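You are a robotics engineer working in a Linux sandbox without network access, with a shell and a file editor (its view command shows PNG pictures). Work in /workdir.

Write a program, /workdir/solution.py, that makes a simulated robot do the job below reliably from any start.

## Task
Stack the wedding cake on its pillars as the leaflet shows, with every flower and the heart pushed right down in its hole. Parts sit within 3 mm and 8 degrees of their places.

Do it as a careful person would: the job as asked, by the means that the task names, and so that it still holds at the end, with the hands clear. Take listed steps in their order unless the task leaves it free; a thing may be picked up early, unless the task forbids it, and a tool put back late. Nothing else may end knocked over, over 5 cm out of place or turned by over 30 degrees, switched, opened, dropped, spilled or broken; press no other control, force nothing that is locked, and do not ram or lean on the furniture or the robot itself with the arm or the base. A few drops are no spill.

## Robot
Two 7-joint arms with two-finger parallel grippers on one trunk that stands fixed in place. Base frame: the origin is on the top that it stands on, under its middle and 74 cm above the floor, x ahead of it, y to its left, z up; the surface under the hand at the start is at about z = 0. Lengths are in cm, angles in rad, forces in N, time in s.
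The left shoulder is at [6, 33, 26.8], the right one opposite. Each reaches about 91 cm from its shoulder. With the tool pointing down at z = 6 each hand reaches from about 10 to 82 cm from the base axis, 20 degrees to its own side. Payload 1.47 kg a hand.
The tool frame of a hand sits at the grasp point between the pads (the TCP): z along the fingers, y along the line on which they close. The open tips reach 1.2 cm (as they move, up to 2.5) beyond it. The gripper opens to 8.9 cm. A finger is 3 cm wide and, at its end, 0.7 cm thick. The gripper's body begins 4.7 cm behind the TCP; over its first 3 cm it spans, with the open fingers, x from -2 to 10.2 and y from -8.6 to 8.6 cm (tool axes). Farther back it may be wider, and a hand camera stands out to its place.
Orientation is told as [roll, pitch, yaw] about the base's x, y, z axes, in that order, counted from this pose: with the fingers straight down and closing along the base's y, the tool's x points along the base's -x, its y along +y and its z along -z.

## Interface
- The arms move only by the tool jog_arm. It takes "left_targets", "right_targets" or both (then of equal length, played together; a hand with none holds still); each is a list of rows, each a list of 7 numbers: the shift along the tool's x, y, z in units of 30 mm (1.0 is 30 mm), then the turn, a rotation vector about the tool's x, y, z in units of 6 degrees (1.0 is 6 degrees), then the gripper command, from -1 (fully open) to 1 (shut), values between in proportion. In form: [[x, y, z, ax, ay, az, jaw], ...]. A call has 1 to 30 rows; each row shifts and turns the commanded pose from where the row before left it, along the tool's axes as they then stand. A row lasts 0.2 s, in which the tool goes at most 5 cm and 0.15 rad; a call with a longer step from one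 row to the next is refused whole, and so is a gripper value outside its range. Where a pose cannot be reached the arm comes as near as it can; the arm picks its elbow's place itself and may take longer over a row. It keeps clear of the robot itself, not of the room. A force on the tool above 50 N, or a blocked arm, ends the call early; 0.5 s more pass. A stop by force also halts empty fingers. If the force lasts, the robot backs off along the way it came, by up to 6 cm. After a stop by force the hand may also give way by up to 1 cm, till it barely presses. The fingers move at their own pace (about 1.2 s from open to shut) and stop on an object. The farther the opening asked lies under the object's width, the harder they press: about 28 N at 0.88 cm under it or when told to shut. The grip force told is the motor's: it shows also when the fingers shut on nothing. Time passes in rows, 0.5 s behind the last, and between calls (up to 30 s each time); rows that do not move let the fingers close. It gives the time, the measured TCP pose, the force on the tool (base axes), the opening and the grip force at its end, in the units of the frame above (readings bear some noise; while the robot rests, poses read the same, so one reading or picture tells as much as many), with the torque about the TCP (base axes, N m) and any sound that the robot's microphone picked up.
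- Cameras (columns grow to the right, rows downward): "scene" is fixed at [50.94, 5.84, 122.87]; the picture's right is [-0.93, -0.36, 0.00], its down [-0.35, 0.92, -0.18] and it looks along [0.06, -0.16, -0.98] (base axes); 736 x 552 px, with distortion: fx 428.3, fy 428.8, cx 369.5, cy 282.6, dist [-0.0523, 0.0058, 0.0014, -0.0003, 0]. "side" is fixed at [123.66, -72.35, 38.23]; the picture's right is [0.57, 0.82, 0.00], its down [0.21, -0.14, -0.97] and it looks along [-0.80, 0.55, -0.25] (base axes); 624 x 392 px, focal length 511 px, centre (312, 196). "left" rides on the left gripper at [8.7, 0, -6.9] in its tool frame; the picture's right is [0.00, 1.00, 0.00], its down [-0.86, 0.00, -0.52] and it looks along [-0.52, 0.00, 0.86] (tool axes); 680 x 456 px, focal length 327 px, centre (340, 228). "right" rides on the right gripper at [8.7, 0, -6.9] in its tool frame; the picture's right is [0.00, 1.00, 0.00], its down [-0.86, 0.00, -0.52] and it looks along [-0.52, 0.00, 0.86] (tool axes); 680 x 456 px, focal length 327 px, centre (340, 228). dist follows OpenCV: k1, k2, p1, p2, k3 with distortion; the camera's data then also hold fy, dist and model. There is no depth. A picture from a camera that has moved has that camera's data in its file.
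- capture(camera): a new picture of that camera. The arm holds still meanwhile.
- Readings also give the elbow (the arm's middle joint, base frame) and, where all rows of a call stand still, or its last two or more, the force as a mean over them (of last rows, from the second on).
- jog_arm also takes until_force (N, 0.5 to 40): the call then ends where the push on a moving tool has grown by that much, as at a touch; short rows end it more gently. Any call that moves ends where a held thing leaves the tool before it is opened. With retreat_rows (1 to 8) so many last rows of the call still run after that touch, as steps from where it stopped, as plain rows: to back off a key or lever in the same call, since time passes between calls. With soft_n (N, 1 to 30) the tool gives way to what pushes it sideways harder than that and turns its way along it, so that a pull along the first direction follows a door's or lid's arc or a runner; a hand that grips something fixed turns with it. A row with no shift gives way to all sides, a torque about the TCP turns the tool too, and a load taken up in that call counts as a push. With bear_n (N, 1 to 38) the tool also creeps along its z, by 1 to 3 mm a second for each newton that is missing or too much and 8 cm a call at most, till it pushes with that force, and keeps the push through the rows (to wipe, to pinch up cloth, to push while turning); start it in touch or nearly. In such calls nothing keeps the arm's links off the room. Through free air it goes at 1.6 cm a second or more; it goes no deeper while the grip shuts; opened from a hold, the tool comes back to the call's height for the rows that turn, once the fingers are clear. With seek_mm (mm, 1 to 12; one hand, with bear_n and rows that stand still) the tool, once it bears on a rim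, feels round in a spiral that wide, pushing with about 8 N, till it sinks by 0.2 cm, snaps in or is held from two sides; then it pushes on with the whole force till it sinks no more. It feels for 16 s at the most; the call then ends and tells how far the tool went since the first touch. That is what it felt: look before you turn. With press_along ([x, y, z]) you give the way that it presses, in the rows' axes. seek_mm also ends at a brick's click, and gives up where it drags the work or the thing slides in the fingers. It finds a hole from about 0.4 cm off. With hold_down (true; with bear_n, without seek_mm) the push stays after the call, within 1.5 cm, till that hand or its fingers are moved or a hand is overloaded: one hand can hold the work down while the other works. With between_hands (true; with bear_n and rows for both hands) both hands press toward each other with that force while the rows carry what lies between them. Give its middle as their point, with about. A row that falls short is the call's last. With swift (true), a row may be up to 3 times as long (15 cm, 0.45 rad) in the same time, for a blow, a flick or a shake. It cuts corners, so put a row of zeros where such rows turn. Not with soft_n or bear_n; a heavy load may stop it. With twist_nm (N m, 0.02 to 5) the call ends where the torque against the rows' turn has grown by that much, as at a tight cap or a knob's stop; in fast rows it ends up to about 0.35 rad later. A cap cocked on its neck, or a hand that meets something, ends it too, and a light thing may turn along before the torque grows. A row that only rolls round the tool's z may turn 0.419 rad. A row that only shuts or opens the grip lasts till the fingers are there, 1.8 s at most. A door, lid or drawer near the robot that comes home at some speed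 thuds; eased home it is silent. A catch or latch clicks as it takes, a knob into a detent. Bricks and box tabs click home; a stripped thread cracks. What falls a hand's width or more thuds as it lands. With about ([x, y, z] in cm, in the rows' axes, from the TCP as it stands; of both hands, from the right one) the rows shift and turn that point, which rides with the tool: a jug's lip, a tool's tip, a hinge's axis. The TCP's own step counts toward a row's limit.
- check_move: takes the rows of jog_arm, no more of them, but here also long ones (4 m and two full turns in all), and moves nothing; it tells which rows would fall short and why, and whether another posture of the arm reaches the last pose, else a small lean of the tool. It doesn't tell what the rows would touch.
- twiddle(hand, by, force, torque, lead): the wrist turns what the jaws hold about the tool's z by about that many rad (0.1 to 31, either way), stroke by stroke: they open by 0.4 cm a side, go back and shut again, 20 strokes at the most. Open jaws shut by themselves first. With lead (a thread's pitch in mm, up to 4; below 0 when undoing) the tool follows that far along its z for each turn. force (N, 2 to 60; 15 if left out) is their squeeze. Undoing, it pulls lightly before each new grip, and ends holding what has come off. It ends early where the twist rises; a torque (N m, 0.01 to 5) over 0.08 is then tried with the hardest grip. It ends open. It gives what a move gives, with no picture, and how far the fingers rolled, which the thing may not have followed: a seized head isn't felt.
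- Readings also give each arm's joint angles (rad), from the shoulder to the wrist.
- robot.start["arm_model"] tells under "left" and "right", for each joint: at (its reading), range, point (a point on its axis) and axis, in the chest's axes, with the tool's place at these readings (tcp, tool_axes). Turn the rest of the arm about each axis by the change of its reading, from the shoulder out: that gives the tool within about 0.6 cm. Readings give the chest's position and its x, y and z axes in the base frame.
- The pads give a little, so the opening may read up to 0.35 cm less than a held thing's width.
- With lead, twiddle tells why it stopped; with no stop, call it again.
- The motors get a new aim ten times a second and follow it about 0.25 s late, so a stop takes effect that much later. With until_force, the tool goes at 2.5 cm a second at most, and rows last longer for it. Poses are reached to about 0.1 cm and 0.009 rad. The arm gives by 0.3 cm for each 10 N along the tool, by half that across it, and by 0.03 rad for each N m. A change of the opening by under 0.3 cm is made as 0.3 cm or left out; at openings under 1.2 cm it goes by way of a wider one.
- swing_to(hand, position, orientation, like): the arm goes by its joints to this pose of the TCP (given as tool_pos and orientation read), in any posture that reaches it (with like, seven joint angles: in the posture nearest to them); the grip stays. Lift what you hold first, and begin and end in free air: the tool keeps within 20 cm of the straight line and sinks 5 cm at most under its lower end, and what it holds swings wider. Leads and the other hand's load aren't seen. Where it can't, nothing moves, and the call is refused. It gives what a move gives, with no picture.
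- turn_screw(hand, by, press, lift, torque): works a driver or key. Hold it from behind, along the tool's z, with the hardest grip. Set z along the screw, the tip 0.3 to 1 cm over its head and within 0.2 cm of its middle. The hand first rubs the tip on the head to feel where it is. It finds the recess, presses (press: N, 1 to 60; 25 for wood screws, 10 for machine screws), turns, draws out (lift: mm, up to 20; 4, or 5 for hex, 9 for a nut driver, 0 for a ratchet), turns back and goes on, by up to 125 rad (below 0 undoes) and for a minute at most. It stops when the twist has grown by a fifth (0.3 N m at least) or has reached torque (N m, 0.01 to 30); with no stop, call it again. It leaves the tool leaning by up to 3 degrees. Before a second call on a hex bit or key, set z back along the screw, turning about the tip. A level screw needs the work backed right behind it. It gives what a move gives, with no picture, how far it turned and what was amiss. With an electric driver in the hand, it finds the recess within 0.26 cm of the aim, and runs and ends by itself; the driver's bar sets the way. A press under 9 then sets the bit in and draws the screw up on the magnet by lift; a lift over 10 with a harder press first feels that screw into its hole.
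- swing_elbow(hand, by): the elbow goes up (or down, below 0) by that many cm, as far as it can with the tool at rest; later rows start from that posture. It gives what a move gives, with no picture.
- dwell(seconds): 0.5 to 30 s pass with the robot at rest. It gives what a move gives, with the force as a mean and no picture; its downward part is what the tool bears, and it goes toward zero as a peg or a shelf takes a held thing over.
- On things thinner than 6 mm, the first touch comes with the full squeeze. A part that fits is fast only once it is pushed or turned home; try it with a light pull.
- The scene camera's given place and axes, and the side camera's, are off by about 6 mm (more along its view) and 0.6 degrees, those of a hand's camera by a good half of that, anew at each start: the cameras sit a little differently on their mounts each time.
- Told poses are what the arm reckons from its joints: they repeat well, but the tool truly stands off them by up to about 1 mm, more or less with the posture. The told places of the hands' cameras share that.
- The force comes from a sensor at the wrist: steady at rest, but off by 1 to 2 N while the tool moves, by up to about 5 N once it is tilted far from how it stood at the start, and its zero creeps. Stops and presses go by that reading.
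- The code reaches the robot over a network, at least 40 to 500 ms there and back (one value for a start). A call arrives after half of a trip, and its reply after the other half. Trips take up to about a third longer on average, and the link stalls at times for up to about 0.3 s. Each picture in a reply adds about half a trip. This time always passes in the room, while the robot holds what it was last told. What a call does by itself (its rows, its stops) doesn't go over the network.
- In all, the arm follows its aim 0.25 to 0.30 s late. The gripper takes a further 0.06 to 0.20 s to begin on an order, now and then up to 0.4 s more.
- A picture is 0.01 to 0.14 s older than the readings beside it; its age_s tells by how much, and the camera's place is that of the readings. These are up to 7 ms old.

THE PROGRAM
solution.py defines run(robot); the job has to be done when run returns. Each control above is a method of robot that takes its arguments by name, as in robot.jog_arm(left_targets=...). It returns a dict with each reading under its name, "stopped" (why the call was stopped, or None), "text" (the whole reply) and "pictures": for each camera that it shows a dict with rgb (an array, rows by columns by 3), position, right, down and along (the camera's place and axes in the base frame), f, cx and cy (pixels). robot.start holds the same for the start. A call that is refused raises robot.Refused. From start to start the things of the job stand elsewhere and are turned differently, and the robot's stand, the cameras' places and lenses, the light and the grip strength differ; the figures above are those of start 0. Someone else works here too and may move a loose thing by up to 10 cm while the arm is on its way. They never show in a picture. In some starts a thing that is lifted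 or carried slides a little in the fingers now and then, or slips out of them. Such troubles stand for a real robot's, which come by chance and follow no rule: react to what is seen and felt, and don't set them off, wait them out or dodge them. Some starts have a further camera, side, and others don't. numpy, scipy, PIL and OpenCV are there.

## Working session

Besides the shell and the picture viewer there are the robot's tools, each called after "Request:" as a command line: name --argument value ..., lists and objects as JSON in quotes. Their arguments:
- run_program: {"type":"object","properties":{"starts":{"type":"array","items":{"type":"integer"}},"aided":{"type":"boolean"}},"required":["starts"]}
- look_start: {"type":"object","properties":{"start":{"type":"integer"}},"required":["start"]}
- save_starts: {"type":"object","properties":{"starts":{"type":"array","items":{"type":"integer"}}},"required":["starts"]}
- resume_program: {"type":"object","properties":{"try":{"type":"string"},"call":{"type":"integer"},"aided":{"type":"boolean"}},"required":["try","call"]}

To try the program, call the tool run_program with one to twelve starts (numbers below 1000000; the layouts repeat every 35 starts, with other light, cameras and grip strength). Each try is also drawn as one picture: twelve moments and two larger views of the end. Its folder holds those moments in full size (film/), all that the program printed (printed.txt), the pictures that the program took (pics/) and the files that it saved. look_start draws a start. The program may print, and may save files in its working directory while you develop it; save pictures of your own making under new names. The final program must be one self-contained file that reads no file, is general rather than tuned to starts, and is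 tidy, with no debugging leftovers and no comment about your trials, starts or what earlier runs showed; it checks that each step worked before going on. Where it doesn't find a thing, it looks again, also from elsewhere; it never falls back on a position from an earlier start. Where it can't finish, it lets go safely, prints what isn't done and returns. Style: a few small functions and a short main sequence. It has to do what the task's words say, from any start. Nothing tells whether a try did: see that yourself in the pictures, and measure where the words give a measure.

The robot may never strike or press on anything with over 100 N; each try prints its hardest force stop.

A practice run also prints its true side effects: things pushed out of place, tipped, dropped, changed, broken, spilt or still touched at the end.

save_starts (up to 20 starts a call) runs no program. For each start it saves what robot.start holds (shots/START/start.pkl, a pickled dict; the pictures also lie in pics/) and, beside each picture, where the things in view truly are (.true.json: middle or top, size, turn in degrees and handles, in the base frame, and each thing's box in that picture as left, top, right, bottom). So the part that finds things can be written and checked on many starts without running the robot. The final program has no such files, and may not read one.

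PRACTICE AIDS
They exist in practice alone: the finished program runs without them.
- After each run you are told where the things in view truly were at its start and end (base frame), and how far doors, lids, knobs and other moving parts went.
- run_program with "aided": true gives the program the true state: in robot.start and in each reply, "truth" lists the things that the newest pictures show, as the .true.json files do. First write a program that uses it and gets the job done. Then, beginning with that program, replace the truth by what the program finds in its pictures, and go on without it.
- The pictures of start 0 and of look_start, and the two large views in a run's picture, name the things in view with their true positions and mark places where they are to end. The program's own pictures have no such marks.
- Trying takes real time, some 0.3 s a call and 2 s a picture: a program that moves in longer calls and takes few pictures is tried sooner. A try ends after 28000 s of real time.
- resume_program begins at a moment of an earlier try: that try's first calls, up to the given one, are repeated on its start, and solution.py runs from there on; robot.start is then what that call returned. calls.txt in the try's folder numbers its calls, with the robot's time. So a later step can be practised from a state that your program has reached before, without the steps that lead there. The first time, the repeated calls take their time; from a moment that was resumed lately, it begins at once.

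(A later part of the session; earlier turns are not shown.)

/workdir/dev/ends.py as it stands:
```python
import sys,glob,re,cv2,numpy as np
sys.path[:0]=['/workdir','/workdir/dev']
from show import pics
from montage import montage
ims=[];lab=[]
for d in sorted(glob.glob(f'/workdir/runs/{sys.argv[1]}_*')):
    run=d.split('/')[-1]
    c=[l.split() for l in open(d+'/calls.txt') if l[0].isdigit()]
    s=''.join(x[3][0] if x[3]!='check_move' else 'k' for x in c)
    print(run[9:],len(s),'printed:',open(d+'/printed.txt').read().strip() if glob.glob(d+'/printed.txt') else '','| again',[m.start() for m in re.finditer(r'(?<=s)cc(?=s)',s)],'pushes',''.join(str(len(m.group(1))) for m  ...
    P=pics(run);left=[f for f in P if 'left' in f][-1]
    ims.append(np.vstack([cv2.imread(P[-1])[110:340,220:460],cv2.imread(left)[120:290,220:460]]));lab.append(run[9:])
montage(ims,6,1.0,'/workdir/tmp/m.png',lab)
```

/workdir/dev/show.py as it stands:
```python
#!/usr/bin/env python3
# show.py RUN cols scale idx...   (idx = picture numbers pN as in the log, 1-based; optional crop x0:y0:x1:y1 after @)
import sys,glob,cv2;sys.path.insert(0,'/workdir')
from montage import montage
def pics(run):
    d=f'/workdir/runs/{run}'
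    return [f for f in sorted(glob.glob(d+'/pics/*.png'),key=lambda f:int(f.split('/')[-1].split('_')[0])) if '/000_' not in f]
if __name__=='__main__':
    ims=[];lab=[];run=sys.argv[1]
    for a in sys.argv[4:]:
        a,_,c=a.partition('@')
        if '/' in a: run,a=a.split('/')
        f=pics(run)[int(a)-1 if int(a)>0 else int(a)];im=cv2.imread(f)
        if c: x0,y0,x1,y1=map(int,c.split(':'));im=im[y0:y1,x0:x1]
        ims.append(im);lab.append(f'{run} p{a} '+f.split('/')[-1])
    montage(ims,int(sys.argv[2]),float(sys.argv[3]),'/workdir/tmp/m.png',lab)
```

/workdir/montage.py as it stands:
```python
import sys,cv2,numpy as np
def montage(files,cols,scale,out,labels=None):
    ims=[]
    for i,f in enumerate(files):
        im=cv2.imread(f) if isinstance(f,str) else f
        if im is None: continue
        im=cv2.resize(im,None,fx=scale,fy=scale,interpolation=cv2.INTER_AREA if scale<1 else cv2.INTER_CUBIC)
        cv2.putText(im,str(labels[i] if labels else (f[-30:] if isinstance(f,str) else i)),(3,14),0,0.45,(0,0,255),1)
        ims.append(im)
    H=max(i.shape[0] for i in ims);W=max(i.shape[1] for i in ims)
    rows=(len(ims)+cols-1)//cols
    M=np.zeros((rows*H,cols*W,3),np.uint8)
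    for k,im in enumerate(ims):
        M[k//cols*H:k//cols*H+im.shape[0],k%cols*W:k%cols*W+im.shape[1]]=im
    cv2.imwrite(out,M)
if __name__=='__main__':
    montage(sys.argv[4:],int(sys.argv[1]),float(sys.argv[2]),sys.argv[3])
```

Request:
run_program --starts '[961506,65424,695786,453056,754084,596983,58907,361240,125131,611318,237380,343992]'

```text
start 961506: the program ran to its end; ended at 769 s after 431 calls; force stops 0; side effects: none; picture: runs/036_start961506/film.png
truly, at the start (base frame, cm): bottom cake tier middle [35.4, -9.8, 4.4], turned 136.0 degrees; large sugar rose middle [62.4, -36.6, 3.6], turned 135.0 degrees; large sugar rose middle [58.1, -32.4, 3.6], turned 135.0 degrees; large sugar rose middle [53.9, -28.1, 3.6], turned 135.0 degrees; long cake pillar middle [58.4, -40.6, 7.4], turned 135.0 degrees; long cake pillar middle [54.2, -36.3, 7.4], turned 135.0 degrees; long cake pillar middle [49.9, -32.1, 7.4], turned 135.0 degrees; middle cake tier middle [16.6, 6.9, 7.0], turned 136.0 degrees; small sugar rose middle [66.3, -32.7, 3.4], turned 135.0 degrees; small sugar rose middle [62.1, -28.4, 3.4], turned 135.0 degrees; small sugar rose middle [57.8, -24.2, 3.4], turned 135.0 degrees; short cake pillar middle [53.6, -19.9, 6.6], turned 135.0 degrees; short cake pillar middle [49.6, -23.9, 6.6], turned 135.0 degrees; short cake pillar middle [45.7, -27.9, 6.6], turned 135.0 degrees; top cake tier middle [19.6, 26.7, 6.7], turned 134.0 degrees; yellow sugar daisy middle [57.2, -10.7, 2.0], turned 59.0 degrees
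truly, at the end (base frame, cm): bottom cake tier middle [35.4, -9.8, 4.4], turned 136.0 degrees; large sugar rose middle [40.6, -4.3, 8.7], turned 136.0 degrees; large sugar rose middle [28.1, -7.9, 8.7], turned 143.0 degrees; large sugar rose middle [37.4, -16.9, 8.7], turned 139.0 degrees; long cake pillar middle [33.7, -4.0, 7.7], turned 134.0 degrees; long cake pillar middle [41.2, -11.2, 7.7], turned 136.0 degrees; long cake pillar middle [31.2, -14.1, 7.7], turned 135.0 degrees; middle cake tier middle [35.4, -9.7, 17.3], turned 136.0 degrees; small sugar rose middle [39.0, -5.9, 21.0], turned 140.0 degrees; small sugar rose middle [30.4, -8.5, 21.0], turned 138.0 degrees; small sugar rose middle [36.9, -14.7, 21.0], turned 140.0 degrees; short cake pillar middle [34.2, -5.6, 20.4], turned 151.0 degrees; short cake pillar middle [39.6, -10.8, 20.4], turned 150.0 degrees; short cake pillar middle [32.4, -12.9, 20.4], turned 151.0 degrees; top cake tier middle [35.4, -9.7, 28.8], turned 136.0 degrees; yellow sugar daisy middle [32.4, -9.0, 32.0], turned 143.0 degrees

start 65424: the program ran to its end; ended at 576 s after 358 calls; force stops 0; side effects: none; picture: runs/036_start65424/film.png
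truly, at the start (base frame, cm): bottom cake tier middle [44.6, -10.1, 4.4], turned 136.0 degrees; large sugar rose middle [69.4, -36.6, 3.6], turned 135.0 degrees; large sugar rose middle [65.2, -32.4, 3.6], turned 135.0 degrees; large sugar rose middle [61.0, -28.1, 3.6], turned 135.0 degrees; long cake pillar middle [65.5, -40.6, 7.4], turned 135.0 degrees; long cake pillar middle [61.2, -36.3, 7.4], turned 135.0 degrees; long cake pillar middle [57.0, -32.1, 7.4], turned 135.0 degrees; middle cake tier middle [22.2, 7.5, 7.0], turned 134.0 degrees; small sugar rose middle [73.4, -32.7, 3.4], turned 135.0 degrees; small sugar rose middle [69.2, -28.4, 3.4], turned 135.0 degrees; small sugar rose middle [64.9, -24.2, 3.4], turned 135.0 degrees; short cake pillar middle [60.7, -19.9, 6.6], turned 135.0 degrees; short cake pillar middle [56.7, -23.9, 6.6], turned 135.0 degrees; short cake pillar middle [52.7, -27.9, 6.6], turned 135.0 degrees; top cake tier middle [24.9, 27.6, 6.7], turned 134.0 degrees; yellow sugar daisy middle [77.4, -28.7, 3.2], turned 135.0 degrees
truly, at the end (base frame, cm): bottom cake tier middle [44.6, -10.1, 4.4], turned 136.0 degrees; large sugar rose middle [49.8, -4.7, 8.7], turned 135.0 degrees; large sugar rose middle [37.4, -8.3, 8.7], turned 135.0 degrees; large sugar rose middle [46.8, -17.3, 8.7], turned 141.0 degrees; long cake pillar middle [43.0, -4.3, 7.7], turned 135.0 degrees; long cake pillar middle [50.5, -11.5, 7.7], turned 134.0 degrees; long cake pillar middle [40.5, -14.4, 7.8], turned 134.0 degrees; middle cake tier middle [44.7, -10.1, 17.3], turned 136.0 degrees; small sugar rose middle [48.3, -6.4, 21.0], turned 135.0 degrees; small sugar rose middle [39.7, -8.8, 21.0], turned 141.0 degrees; small sugar rose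 middle [46.2, -15.0, 21.0], turned 135.0 degrees; short cake pillar middle [43.5, -5.9, 20.4], turned 134.0 degrees; short cake pillar middle [48.9, -11.1, 20.4], turned 150.0 degrees; short cake pillar middle [41.7, -13.2, 20.4], turned 150.0 degrees; top cake tier middle [44.8, -10.0, 28.8], turned 136.0 degrees; yellow sugar daisy middle [47.0, -7.8, 32.0], turned 136.0 degrees

start 695786: the program ran to its end; ended at 803 s after 406 calls; force stops 0; side effects: none; picture: runs/036_start695786/film.png
truly, at the start (base frame, cm): bottom cake tier middle [35.4, -9.8, 4.4], turned 136.0 degrees; large sugar rose middle [62.4, -36.6, 3.6], turned 135.0 degrees; large sugar rose middle [58.1, -32.4, 3.6], turned 135.0 degrees; large sugar rose middle [53.9, -28.1, 3.6], turned 135.0 degrees; long cake pillar middle [58.4, -40.6, 7.4], turned 135.0 degrees; long cake pillar middle [54.2, -36.3, 7.4], turned 135.0 degrees; long cake pillar middle [49.9, -32.1, 7.4], turned 135.0 degrees; middle cake tier middle [16.6, 6.9, 7.0], turned 136.0 degrees; small sugar rose middle [66.3, -32.7, 3.4], turned 135.0 degrees; small sugar rose middle [62.1, -28.4, 3.4], turned 135.0 degrees; small sugar rose middle [57.8, -24.2, 3.4], turned 135.0 degrees; short cake pillar middle [53.6, -19.9, 6.6], turned 135.0 degrees; short cake pillar middle [49.6, -23.9, 6.6], turned 135.0 degrees; short cake pillar middle [45.7, -27.9, 6.6], turned 135.0 degrees; top cake tier middle [19.6, 26.7, 6.7], turned 134.0 degrees; yellow sugar daisy middle [57.2, -10.7, 2.0], turned 59.0 degrees
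truly, at the end (base frame, cm): bottom cake tier middle [35.4, -9.8, 4.4], turned 136.0 degrees; large sugar rose middle [40.6, -4.4, 8.7], turned 135.0 degrees; large sugar rose middle [28.1, -8.0, 8.7], turned 136.0 degrees; large sugar rose middle [37.4, -16.9, 8.7], turned 136.0 degrees; long cake pillar middle [33.7, -4.0, 7.7], turned 134.0 degrees; long cake pillar middle [41.2, -11.2, 7.7], turned 135.0 degrees; long cake pillar middle [31.2, -14.1, 7.7], turned 135.0 degrees; middle cake tier middle [35.3, -9.7, 17.3], turned 136.0 degrees; small sugar rose middle [39.0, -6.0, 21.0], turned 136.0 degrees; small sugar rose middle [30.3, -8.5, 21.0], turned 137.0 degrees; small sugar rose middle [36.8, -14.7, 21.0], turned 136.0 degrees; short cake pillar middle [34.1, -5.6, 20.4], turned 135.0 degrees; short cake pillar middle [39.5, -10.8, 20.4], turned 150.0 degrees; short cake pillar middle [32.3, -12.9, 20.4], turned 150.0 degrees; top cake tier middle [35.3, -9.8, 28.8], turned 137.0 degrees; yellow sugar daisy middle [32.3, -9.1, 32.0], turned -16.0 degrees

start 453056: the program ran to its end; ended at 607 s after 361 calls; force stops 0; side effects: none; picture: runs/036_start453056/film.png
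truly, at the start (base frame, cm): bottom cake tier middle [41.5, -11.5, 4.4], turned 131.0 degrees; large sugar rose middle [65.9, -40.2, 3.6], turned 135.0 degrees; large sugar rose middle [61.7, -35.9, 3.6], turned 135.0 degrees; large sugar rose middle [57.4, -31.7, 3.6], turned 135.0 degrees; long cake pillar middle [61.9, -44.1, 7.4], turned 135.0 degrees; long cake pillar middle [57.7, -39.9, 7.4], turned 135.0 degrees; long cake pillar middle [53.5, -35.6, 7.4], turned 135.0 degrees; middle cake tier middle [19.9, 3.4, 7.0], turned 139.0 degrees; small sugar rose middle [69.9, -36.2, 3.4], turned 135.0 degrees; small sugar rose middle [65.6, -32.0, 3.4], turned 135.0 degrees; small sugar rose middle [61.4, -27.7, 3.4], turned 135.0 degrees; short cake pillar middle [57.1, -23.5, 6.6], turned 135.0 degrees; short cake pillar middle [53.2, -27.4, 6.6], turned 135.0 degrees; short cake pillar middle [49.2, -31.4, 6.6], turned 135.0 degrees; top cake tier middle [20.8, 23.6, 6.7], turned 139.0 degrees; yellow sugar daisy middle [73.8, -32.2, 3.2], turned 135.0 degrees
truly, at the end (base frame, cm): bottom cake tier middle [41.5, -11.5, 4.4], turned 131.0 degrees; large sugar rose middle [47.1, -6.6, 8.7], turned 136.0 degrees; large sugar rose middle [34.4, -9.0, 8.7], turned 135.0 degrees; large sugar rose middle [42.9, -18.9, 8.7], turned 135.0 degrees; long cake pillar middle [40.3, -5.7, 7.7], turned 135.0 degrees; long cake pillar middle [47.2, -13.5, 7.7], turned 134.0 degrees; long cake pillar middle [37.0, -15.5, 7.7], turned 135.0 degrees; middle cake tier middle [41.5, -11.5, 17.3], turned 131.0 degrees; small sugar rose middle [45.4, -8.1, 21.0], turned 136.0 degrees; small sugar rose middle [36.6, -9.8, 21.0], turned 138.0 degrees; small sugar rose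 middle [42.5, -16.6, 21.0], turned 142.0 degrees; short cake pillar middle [40.7, -7.2, 20.4], turned 134.0 degrees; short cake pillar middle [45.5, -12.9, 20.4], turned 146.0 degrees; short cake pillar middle [38.2, -14.3, 20.4], turned 135.0 degrees; top cake tier middle [41.4, -11.5, 28.8], turned 131.0 degrees; yellow sugar daisy middle [43.7, -9.5, 32.0], turned 138.0 degrees

start 754084: the program ran to its end; ended at 612 s after 357 calls; force stops 0; side effects: none; picture: runs/036_start754084/film.png
truly, at the start (base frame, cm): bottom cake tier middle [44.6, -10.1, 4.4], turned 136.0 degrees; large sugar rose middle [69.4, -36.6, 3.6], turned 135.0 degrees; large sugar rose middle [65.2, -32.4, 3.6], turned 135.0 degrees; large sugar rose middle [61.0, -28.1, 3.6], turned 135.0 degrees; long cake pillar middle [65.5, -40.6, 7.4], turned 135.0 degrees; long cake pillar middle [61.2, -36.3, 7.4], turned 135.0 degrees; long cake pillar middle [57.0, -32.1, 7.4], turned 135.0 degrees; middle cake tier middle [22.2, 7.5, 7.0], turned 134.0 degrees; small sugar rose middle [73.4, -32.7, 3.4], turned 135.0 degrees; small sugar rose middle [69.2, -28.4, 3.4], turned 135.0 degrees; small sugar rose middle [64.9, -24.2, 3.4], turned 135.0 degrees; short cake pillar middle [60.7, -19.9, 6.6], turned 135.0 degrees; short cake pillar middle [56.7, -23.9, 6.6], turned 135.0 degrees; short cake pillar middle [52.7, -27.9, 6.6], turned 135.0 degrees; top cake tier middle [24.9, 27.6, 6.7], turned 134.0 degrees; yellow sugar daisy middle [77.4, -28.7, 3.2], turned 135.0 degrees
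truly, at the end (base frame, cm): bottom cake tier middle [44.6, -10.1, 4.4], turned 136.0 degrees; large sugar rose middle [49.8, -4.6, 8.7], turned 135.0 degrees; large sugar rose middle [37.3, -8.3, 8.7], turned 140.0 degrees; large sugar rose middle [46.7, -17.2, 8.7], turned 139.0 degrees; long cake pillar middle [43.0, -4.3, 7.7], turned 122.0 degrees; long cake pillar middle [50.5, -11.5, 7.7], turned 134.0 degrees; long cake pillar middle [40.5, -14.4, 7.8], turned 135.0 degrees; middle cake tier middle [44.7, -10.0, 17.3], turned 136.0 degrees; small sugar rose middle [48.3, -6.3, 21.0], turned 136.0 degrees; small sugar rose middle [39.6, -8.8, 21.0], turned 137.0 degrees; small sugar rose middle [46.1, -15.0, 21.0], turned 140.0 degrees; short cake pillar middle [43.5, -5.9, 20.4], turned 135.0 degrees; short cake pillar middle [48.9, -11.1, 20.4], turned 141.0 degrees; short cake pillar middle [41.7, -13.2, 20.4], turned 150.0 degrees; top cake tier middle [44.8, -10.1, 28.8], turned 136.0 degrees; yellow sugar daisy middle [46.9, -7.8, 32.0], turned 141.0 degrees

start 596983: the program ran to its end; ended at 560 s after 360 calls; force stops 0; side effects: none; picture: runs/036_start596983/film.png
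truly, at the start (base frame, cm): bottom cake tier middle [46.6, -5.2, 4.4], turned 49.0 degrees; large sugar rose middle [69.4, -36.6, 3.6], turned 135.0 degrees; large sugar rose middle [65.2, -32.4, 3.6], turned 135.0 degrees; large sugar rose middle [61.0, -28.1, 3.6], turned 135.0 degrees; long cake pillar middle [65.5, -40.6, 7.4], turned 135.0 degrees; long cake pillar middle [61.2, -36.3, 7.4], turned 135.0 degrees; long cake pillar middle [57.0, -32.1, 7.4], turned 135.0 degrees; middle cake tier middle [21.7, 8.1, 7.0], turned 135.0 degrees; small sugar rose middle [73.4, -32.7, 3.4], turned 135.0 degrees; small sugar rose middle [69.2, -28.4, 3.4], turned 135.0 degrees; small sugar rose middle [64.9, -24.2, 3.4], turned 135.0 degrees; short cake pillar middle [60.7, -19.9, 6.6], turned 135.0 degrees; short cake pillar middle [56.7, -23.9, 6.6], turned 135.0 degrees; short cake pillar middle [52.7, -27.9, 6.6], turned 135.0 degrees; top cake tier middle [24.3, 28.3, 6.7], turned 135.0 degrees; yellow sugar daisy middle [77.4, -28.7, 3.2], turned 135.0 degrees
truly, at the end (base frame, cm): bottom cake tier middle [46.6, -5.2, 4.4], turned 49.0 degrees; large sugar rose middle [48.1, 2.1, 8.7], turned 137.0 degrees; large sugar rose middle [39.5, -7.7, 8.7], turned 136.0 degrees; large sugar rose middle [52.3, -10.1, 8.7], turned 135.0 degrees; long cake pillar middle [42.1, -1.3, 7.8], turned 134.0 degrees; long cake pillar middle [52.2, -3.3, 7.7], turned 134.0 degrees; long cake pillar middle [45.4, -11.1, 7.7], turned 136.0 degrees; middle cake tier middle [46.6, -5.2, 17.3], turned 169.0 degrees; small sugar rose middle [47.6, -0.1, 21.0], turned 142.0 degrees; small sugar rose middle [41.7, -6.9, 21.0], turned 137.0 degrees; small sugar rose middle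 [50.5, -8.6, 21.0], turned 136.0 degrees; short cake pillar middle [43.4, -2.4, 20.4], turned 120.0 degrees; short cake pillar middle [50.7, -3.8, 20.4], turned 120.0 degrees; short cake pillar middle [45.8, -9.4, 20.4], turned 133.0 degrees; top cake tier middle [46.7, -5.2, 28.8], turned 169.0 degrees; yellow sugar daisy middle [47.3, -2.1, 32.0], turned 135.0 degrees

start 58907: the program ran to its end; ended at 631 s after 387 calls; force stops 0; side effects: none; picture: runs/036_start58907/film.png
truly, at the start (base frame, cm): bottom cake tier middle [49.2, -3.5, 4.4], turned 138.0 degrees; large sugar rose middle [62.4, -44.0, 2.4], turned -38.0 degrees; large sugar rose middle [65.2, -32.4, 3.6], turned 135.0 degrees; large sugar rose middle [61.0, -28.1, 3.6], turned 135.0 degrees; long cake pillar middle [65.5, -40.6, 7.4], turned 135.0 degrees; long cake pillar middle [61.2, -36.3, 7.4], turned 135.0 degrees; long cake pillar middle [57.0, -32.1, 7.4], turned 135.0 degrees; middle cake tier middle [24.1, 7.3, 7.0], turned 136.0 degrees; small sugar rose middle [73.4, -32.7, 3.4], turned 135.0 degrees; small sugar rose middle [69.2, -28.4, 3.4], turned 135.0 degrees; small sugar rose middle [64.9, -24.2, 3.4], turned 135.0 degrees; short cake pillar middle [60.7, -19.9, 6.6], turned 135.0 degrees; short cake pillar middle [56.7, -23.9, 6.6], turned 135.0 degrees; short cake pillar middle [52.7, -27.9, 6.6], turned 135.0 degrees; top cake tier middle [26.1, 27.5, 6.7], turned 136.0 degrees; yellow sugar daisy middle [77.4, -28.7, 3.2], turned 135.0 degrees
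truly, at the end (base frame, cm): bottom cake tier middle [49.2, -3.4, 4.4], turned 138.0 degrees; large sugar rose middle [51.6, -10.6, 8.7], turned 98.0 degrees; large sugar rose middle [54.2, 2.1, 8.7], turned 135.0 degrees; large sugar rose middle [41.9, -2.0, 8.7], turned 135.0 degrees; long cake pillar middle [47.3, 2.3, 7.7], turned 135.0 degrees; long cake pillar middle [55.1, -4.6, 7.7], turned 135.0 degrees; long cake pillar middle [45.2, -7.9, 7.8], turned 135.0 degrees; middle cake tier middle [49.3, -3.4, 17.3], turned 138.0 degrees; small sugar rose middle [52.8, 0.5, 21.0], turned 136.0 degrees; small sugar rose middle [44.2, -2.4, 21.0], turned 136.0 degrees; small sugar rose middle [50.9, -8.3, 21.0], turned 136.0 degrees; short cake pillar middle [47.9, 0.7, 20.4], turned 150.0 degrees; short cake pillar middle [53.5, -4.3, 20.4], turned 151.0 degrees; short cake pillar middle [46.4, -6.6, 20.4], turned 150.0 degrees; top cake tier middle [49.3, -3.4, 28.8], turned 138.0 degrees; yellow sugar daisy middle [51.3, -1.1, 32.0], turned 138.0 degrees

start 361240: the program ran to its end; ended at 636 s after 384 calls; force stops 0; side effects: none; picture: runs/036_start361240/film.png
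truly, at the start (base frame, cm): bottom cake tier middle [49.3, -6.2, 4.4], turned 135.0 degrees; large sugar rose middle [69.4, -36.6, 3.6], turned 135.0 degrees; large sugar rose middle [65.2, -32.4, 3.6], turned 135.0 degrees; large sugar rose middle [61.0, -28.1, 3.6], turned 135.0 degrees; long cake pillar middle [65.5, -40.6, 7.4], turned 135.0 degrees; long cake pillar middle [61.2, -36.3, 7.4], turned 135.0 degrees; long cake pillar middle [57.0, -32.1, 7.4], turned 135.0 degrees; middle cake tier middle [22.4, 6.8, 7.0], turned 135.0 degrees; small sugar rose middle [73.4, -32.7, 3.4], turned 135.0 degrees; small sugar rose middle [69.2, -28.4, 3.4], turned 135.0 degrees; small sugar rose middle [64.9, -24.2, 3.4], turned 135.0 degrees; short cake pillar middle [60.7, -19.9, 6.6], turned 135.0 degrees; short cake pillar middle [56.7, -23.9, 6.6], turned 135.0 degrees; short cake pillar middle [52.7, -27.9, 6.6], turned 135.0 degrees; top cake tier middle [24.7, 27.0, 6.7], turned 135.0 degrees; yellow sugar daisy middle [80.1, -19.7, 2.0], turned -129.0 degrees
truly, at the end (base frame, cm): bottom cake tier middle [49.3, -6.2, 4.4], turned 135.0 degrees; large sugar rose middle [54.6, -0.9, 8.7], turned 135.0 degrees; large sugar rose middle [42.0, -4.2, 8.7], turned 135.0 degrees; large sugar rose middle [51.2, -13.4, 8.7], turned 136.0 degrees; long cake pillar middle [47.7, -0.4, 7.7], turned 134.0 degrees; long cake pillar middle [55.1, -7.8, 7.7], turned 134.0 degrees; long cake pillar middle [45.0, -10.4, 7.7], turned 137.0 degrees; middle cake tier middle [49.3, -6.2, 17.3], turned 135.0 degrees; small sugar rose middle [53.0, -2.5, 21.0], turned 135.0 degrees; small sugar rose middle [44.3, -4.8, 21.0], turned 135.0 degrees; small sugar rose middle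 [50.6, -11.2, 21.0], turned 138.0 degrees; short cake pillar middle [48.2, -2.0, 20.4], turned 150.0 degrees; short cake pillar middle [53.4, -7.3, 20.4], turned 150.0 degrees; short cake pillar middle [46.2, -9.2, 20.4], turned 150.0 degrees; top cake tier middle [49.3, -6.2, 28.8], turned 134.0 degrees; yellow sugar daisy middle [50.1, -9.2, 32.0], turned -179.0 degrees

start 125131: the program ran to its end; ended at 622 s after 349 calls; force stops 0; side effects: none; picture: runs/036_start125131/film.png
truly, at the start (base frame, cm): bottom cake tier middle [47.3, -5.9, 4.4], turned -130.0 degrees; large sugar rose middle [69.4, -36.6, 3.6], turned 135.0 degrees; large sugar rose middle [65.2, -32.4, 3.6], turned 135.0 degrees; large sugar rose middle [61.0, -28.1, 3.6], turned 135.0 degrees; long cake pillar middle [65.5, -40.6, 7.4], turned 135.0 degrees; long cake pillar middle [61.2, -36.3, 7.4], turned 135.0 degrees; long cake pillar middle [57.0, -32.1, 7.4], turned 135.0 degrees; middle cake tier middle [24.1, 7.4, 7.0], turned 136.0 degrees; small sugar rose middle [73.4, -32.7, 3.4], turned 135.0 degrees; small sugar rose middle [69.2, -28.4, 3.4], turned 135.0 degrees; small sugar rose middle [64.9, -24.2, 3.4], turned 135.0 degrees; short cake pillar middle [60.7, -19.9, 6.6], turned 135.0 degrees; short cake pillar middle [56.7, -23.9, 6.6], turned 135.0 degrees; short cake pillar middle [52.8, -27.9, 6.6], turned 135.0 degrees; top cake tier middle [26.0, 27.6, 6.7], turned 136.0 degrees; yellow sugar daisy middle [77.4, -28.7, 3.2], turned 135.0 degrees
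truly, at the end (base frame, cm): bottom cake tier middle [47.3, -5.9, 4.4], turned -130.0 degrees; large sugar rose middle [41.5, -1.1, 8.7], turned 135.0 degrees; large sugar rose middle [54.4, -3.3, 8.7], turned 141.0 degrees; large sugar rose middle [46.0, -13.3, 8.7], turned 136.0 degrees; long cake pillar middle [48.3, 0.1, 7.7], turned 141.0 degrees; long cake pillar middle [41.6, -7.9, 7.7], turned 135.0 degrees; long cake pillar middle [51.9, -9.7, 7.7], turned 136.0 degrees; middle cake tier middle [47.3, -5.8, 17.3], turned 110.0 degrees; small sugar rose middle [43.4, -2.5, 21.0], turned 138.0 degrees; small sugar rose middle [52.2, -4.1, 21.0], turned 136.0 degrees; small sugar rose middle [46.4, -10.9, 21.0], turned 144.0 degrees; short cake pillar middle [48.1, -1.6, 20.4], turned 134.0 degrees; short cake pillar middle [43.2, -7.2, 20.4], turned 121.0 degrees; short cake pillar middle [50.6, -8.6, 20.4], turned 132.0 degrees; top cake tier middle [47.3, -5.8, 28.8], turned -130.0 degrees; yellow sugar daisy middle [44.9, -3.8, 32.0], turned 135.0 degrees

start 611318: the program ran to its end; ended at 553 s after 359 calls; force stops 0; side effects: none; picture: runs/036_start611318/film.png
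truly, at the start (base frame, cm): bottom cake tier middle [42.4, -9.6, 4.4], turned 139.0 degrees; large sugar rose middle [69.4, -36.6, 3.6], turned 135.0 degrees; large sugar rose middle [65.2, -32.4, 3.6], turned 135.0 degrees; large sugar rose middle [61.0, -28.1, 3.6], turned 135.0 degrees; long cake pillar middle [65.5, -40.6, 7.4], turned 135.0 degrees; long cake pillar middle [61.2, -36.3, 7.4], turned 135.0 degrees; long cake pillar middle [57.0, -32.1, 7.4], turned 135.0 degrees; middle cake tier middle [22.1, 7.2, 7.0], turned 133.0 degrees; small sugar rose middle [73.4, -32.7, 3.4], turned 135.0 degrees; small sugar rose middle [69.2, -28.4, 3.4], turned 135.0 degrees; small sugar rose middle [64.9, -24.2, 3.4], turned 135.0 degrees; short cake pillar middle [60.7, -19.9, 6.6], turned 135.0 degrees; short cake pillar middle [56.7, -23.9, 6.6], turned 135.0 degrees; short cake pillar middle [52.7, -27.9, 6.6], turned 135.0 degrees; top cake tier middle [25.4, 27.2, 6.7], turned 133.0 degrees; yellow sugar daisy middle [77.4, -28.7, 3.2], turned 135.0 degrees
truly, at the end (base frame, cm): bottom cake tier middle [42.4, -9.6, 4.4], turned 139.0 degrees; large sugar rose middle [47.4, -4.0, 8.7], turned 135.0 degrees; large sugar rose middle [35.1, -8.2, 8.7], turned 136.0 degrees; large sugar rose middle [44.8, -16.7, 8.7], turned 136.0 degrees; long cake pillar middle [40.5, -4.0, 7.7], turned 135.0 degrees; long cake pillar middle [48.3, -10.8, 7.7], turned 136.0 degrees; long cake pillar middle [38.4, -14.2, 7.7], turned 136.0 degrees; middle cake tier middle [42.4, -9.6, 17.3], turned 139.0 degrees; small sugar rose middle [45.8, -5.7, 21.0], turned 137.0 degrees; small sugar rose middle [37.3, -8.7, 21.0], turned 135.0 degrees; small sugar rose middle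 [44.1, -14.6, 21.0], turned 138.0 degrees; short cake pillar middle [41.0, -5.6, 20.4], turned 150.0 degrees; short cake pillar middle [46.6, -10.4, 20.4], turned 151.0 degrees; short cake pillar middle [39.5, -12.9, 20.4], turned 151.0 degrees; top cake tier middle [42.3, -9.7, 28.8], turned 139.0 degrees; yellow sugar daisy middle [44.4, -7.3, 32.0], turned 136.0 degrees

start 237380: the program ran to its end; ended at 783 s after 402 calls; force stops 0; side effects: none; picture: runs/036_start237380/film.png
truly, at the start (base frame, cm): bottom cake tier middle [43.9, -11.8, 4.4], turned 134.0 degrees; large sugar rose middle [65.9, -40.2, 3.6], turned 135.0 degrees; large sugar rose middle [61.7, -35.9, 3.6], turned 135.0 degrees; large sugar rose middle [57.4, -31.7, 3.6], turned 135.0 degrees; long cake pillar middle [61.9, -44.1, 7.4], turned 135.0 degrees; long cake pillar middle [57.7, -39.9, 7.4], turned 135.0 degrees; long cake pillar middle [53.5, -35.6, 7.4], turned 135.0 degrees; middle cake tier middle [20.7, 2.7, 7.0], turned 136.0 degrees; small sugar rose middle [69.9, -36.2, 3.4], turned 135.0 degrees; small sugar rose middle [65.6, -32.0, 3.4], turned 135.0 degrees; small sugar rose middle [61.4, -27.7, 3.4], turned 135.0 degrees; short cake pillar middle [57.1, -23.5, 6.6], turned 135.0 degrees; short cake pillar middle [53.2, -27.4, 6.6], turned 135.0 degrees; short cake pillar middle [49.2, -31.4, 6.6], turned 135.0 degrees; top cake tier middle [22.8, 22.9, 6.7], turned 136.0 degrees; yellow sugar daisy middle [79.0, -27.4, 0.8], turned 20.0 degrees
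truly, at the end (base frame, cm): bottom cake tier middle [43.9, -11.7, 4.4], turned 134.0 degrees; large sugar rose middle [49.2, -6.5, 8.7], turned 139.0 degrees; large sugar rose middle [36.7, -9.7, 8.7], turned 137.0 degrees; large sugar rose middle [45.8, -19.0, 8.7], turned 136.0 degrees; long cake pillar middle [42.4, -6.0, 7.7], turned 127.0 degrees; long cake pillar middle [49.7, -13.3, 7.8], turned 135.0 degrees; long cake pillar middle [39.6, -16.0, 7.7], turned 135.0 degrees; middle cake tier middle [43.8, -11.7, 17.3], turned 135.0 degrees; small sugar rose middle [47.6, -8.1, 21.0], turned 135.0 degrees; small sugar rose middle [38.9, -10.4, 21.0], turned 137.0 degrees; small sugar rose middle [45.1, -16.7, 21.0], turned 135.0 degrees; short cake pillar middle [42.7, -7.5, 20.4], turned 135.0 degrees; short cake pillar middle [48.0, -12.8, 20.4], turned 150.0 degrees; short cake pillar middle [40.7, -14.7, 20.4], turned 150.0 degrees; top cake tier middle [43.8, -11.7, 28.8], turned 135.0 degrees; yellow sugar daisy middle [44.6, -14.7, 32.0], turned -17.0 degrees

start 343992: the program ran to its end; ended at 578 s after 357 calls; force stops 0; side effects: none; picture: runs/036_start343992/film.png
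truly, at the start (base frame, cm): bottom cake tier middle [44.9, -9.1, 4.4], turned 139.0 degrees; large sugar rose middle [69.4, -36.6, 3.6], turned 135.0 degrees; large sugar rose middle [65.2, -32.4, 3.6], turned 135.0 degrees; large sugar rose middle [61.0, -28.1, 3.6], turned 135.0 degrees; long cake pillar middle [65.5, -40.6, 7.4], turned 135.0 degrees; long cake pillar middle [61.2, -36.3, 7.4], turned 135.0 degrees; long cake pillar middle [57.0, -32.1, 7.4], turned 135.0 degrees; middle cake tier middle [22.0, 6.6, 7.0], turned 140.0 degrees; small sugar rose middle [73.4, -32.7, 3.4], turned 135.0 degrees; small sugar rose middle [69.2, -28.4, 3.4], turned 135.0 degrees; small sugar rose middle [64.9, -24.2, 3.4], turned 135.0 degrees; short cake pillar middle [60.7, -19.9, 6.6], turned 135.0 degrees; short cake pillar middle [56.7, -23.9, 6.6], turned 135.0 degrees; short cake pillar middle [52.7, -27.9, 6.6], turned 135.0 degrees; top cake tier middle [22.5, 26.9, 6.7], turned 140.0 degrees; yellow sugar daisy middle [77.4, -28.7, 3.2], turned 135.0 degrees
truly, at the end (base frame, cm): bottom cake tier middle [44.9, -9.1, 4.4], turned 139.0 degrees; large sugar rose middle [49.8, -3.4, 8.7], turned 135.0 degrees; large sugar rose middle [37.5, -7.7, 8.7], turned 135.0 degrees; large sugar rose middle [47.4, -16.2, 8.7], turned 136.0 degrees; long cake pillar middle [42.9, -3.5, 7.7], turned 135.0 degrees; long cake pillar middle [50.8, -10.2, 7.8], turned 134.0 degrees; long cake pillar middle [41.0, -13.7, 7.7], turned 135.0 degrees; middle cake tier middle [44.9, -9.1, 17.3], turned 140.0 degrees; small sugar rose middle [48.2, -5.2, 21.0], turned 136.0 degrees; small sugar rose middle [39.7, -8.2, 21.0], turned 135.0 degrees; small sugar rose middle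 [46.6, -14.0, 21.0], turned 137.0 degrees; short cake pillar middle [43.3, -5.0, 20.4], turned 151.0 degrees; short cake pillar middle [49.0, -9.9, 20.4], turned 151.0 degrees; short cake pillar middle [42.0, -12.4, 20.4], turned 150.0 degrees; top cake tier middle [44.8, -9.2, 28.8], turned 140.0 degrees; yellow sugar daisy middle [46.8, -6.8, 32.0], turned 136.0 degrees
```

```bash
cd /workdir && cmp solution.py tmp/release_036.py && python3 dev/ends.py 036; ls runs/036_start695786 runs/036_start695786/film
```

```text
125131 349 printed:  | again [] pushes 4444444444444444
237380 400 printed:  | again [] pushes 4454444444444464
343992 357 printed:  | again [] pushes 4444464444444444
361240 381 printed:  | again [] pushes 4454554444444444
453056 361 printed:  | again [] pushes 4454454444444464
58907 387 printed:  | again [] pushes 4465444444444444
596983 360 printed:  | again [] pushes 4564444444444444
611318 357 printed:  | again [] pushes 4444444444444444
65424 358 printed:  | again [] pushes 4444444464445444
695786 405 printed:  | again [] pushes 4444444444444444
754084 357 printed:  | again [] pushes 4444444444444454
961506 430 printed:  | again [] pushes 4556564444444664
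runs/036_start695786:
calls.txt
film
film.png
pics
printed.txt
solution.py

runs/036_start695786/film:
00_0s.png
01_43s.png
02_67s.png
03_107s.png
04_137s.png
05_198s.png
06_247s.png
07_347s.png
08_428s.png
09_596s.png
10_697s.png
11_803s.png
```

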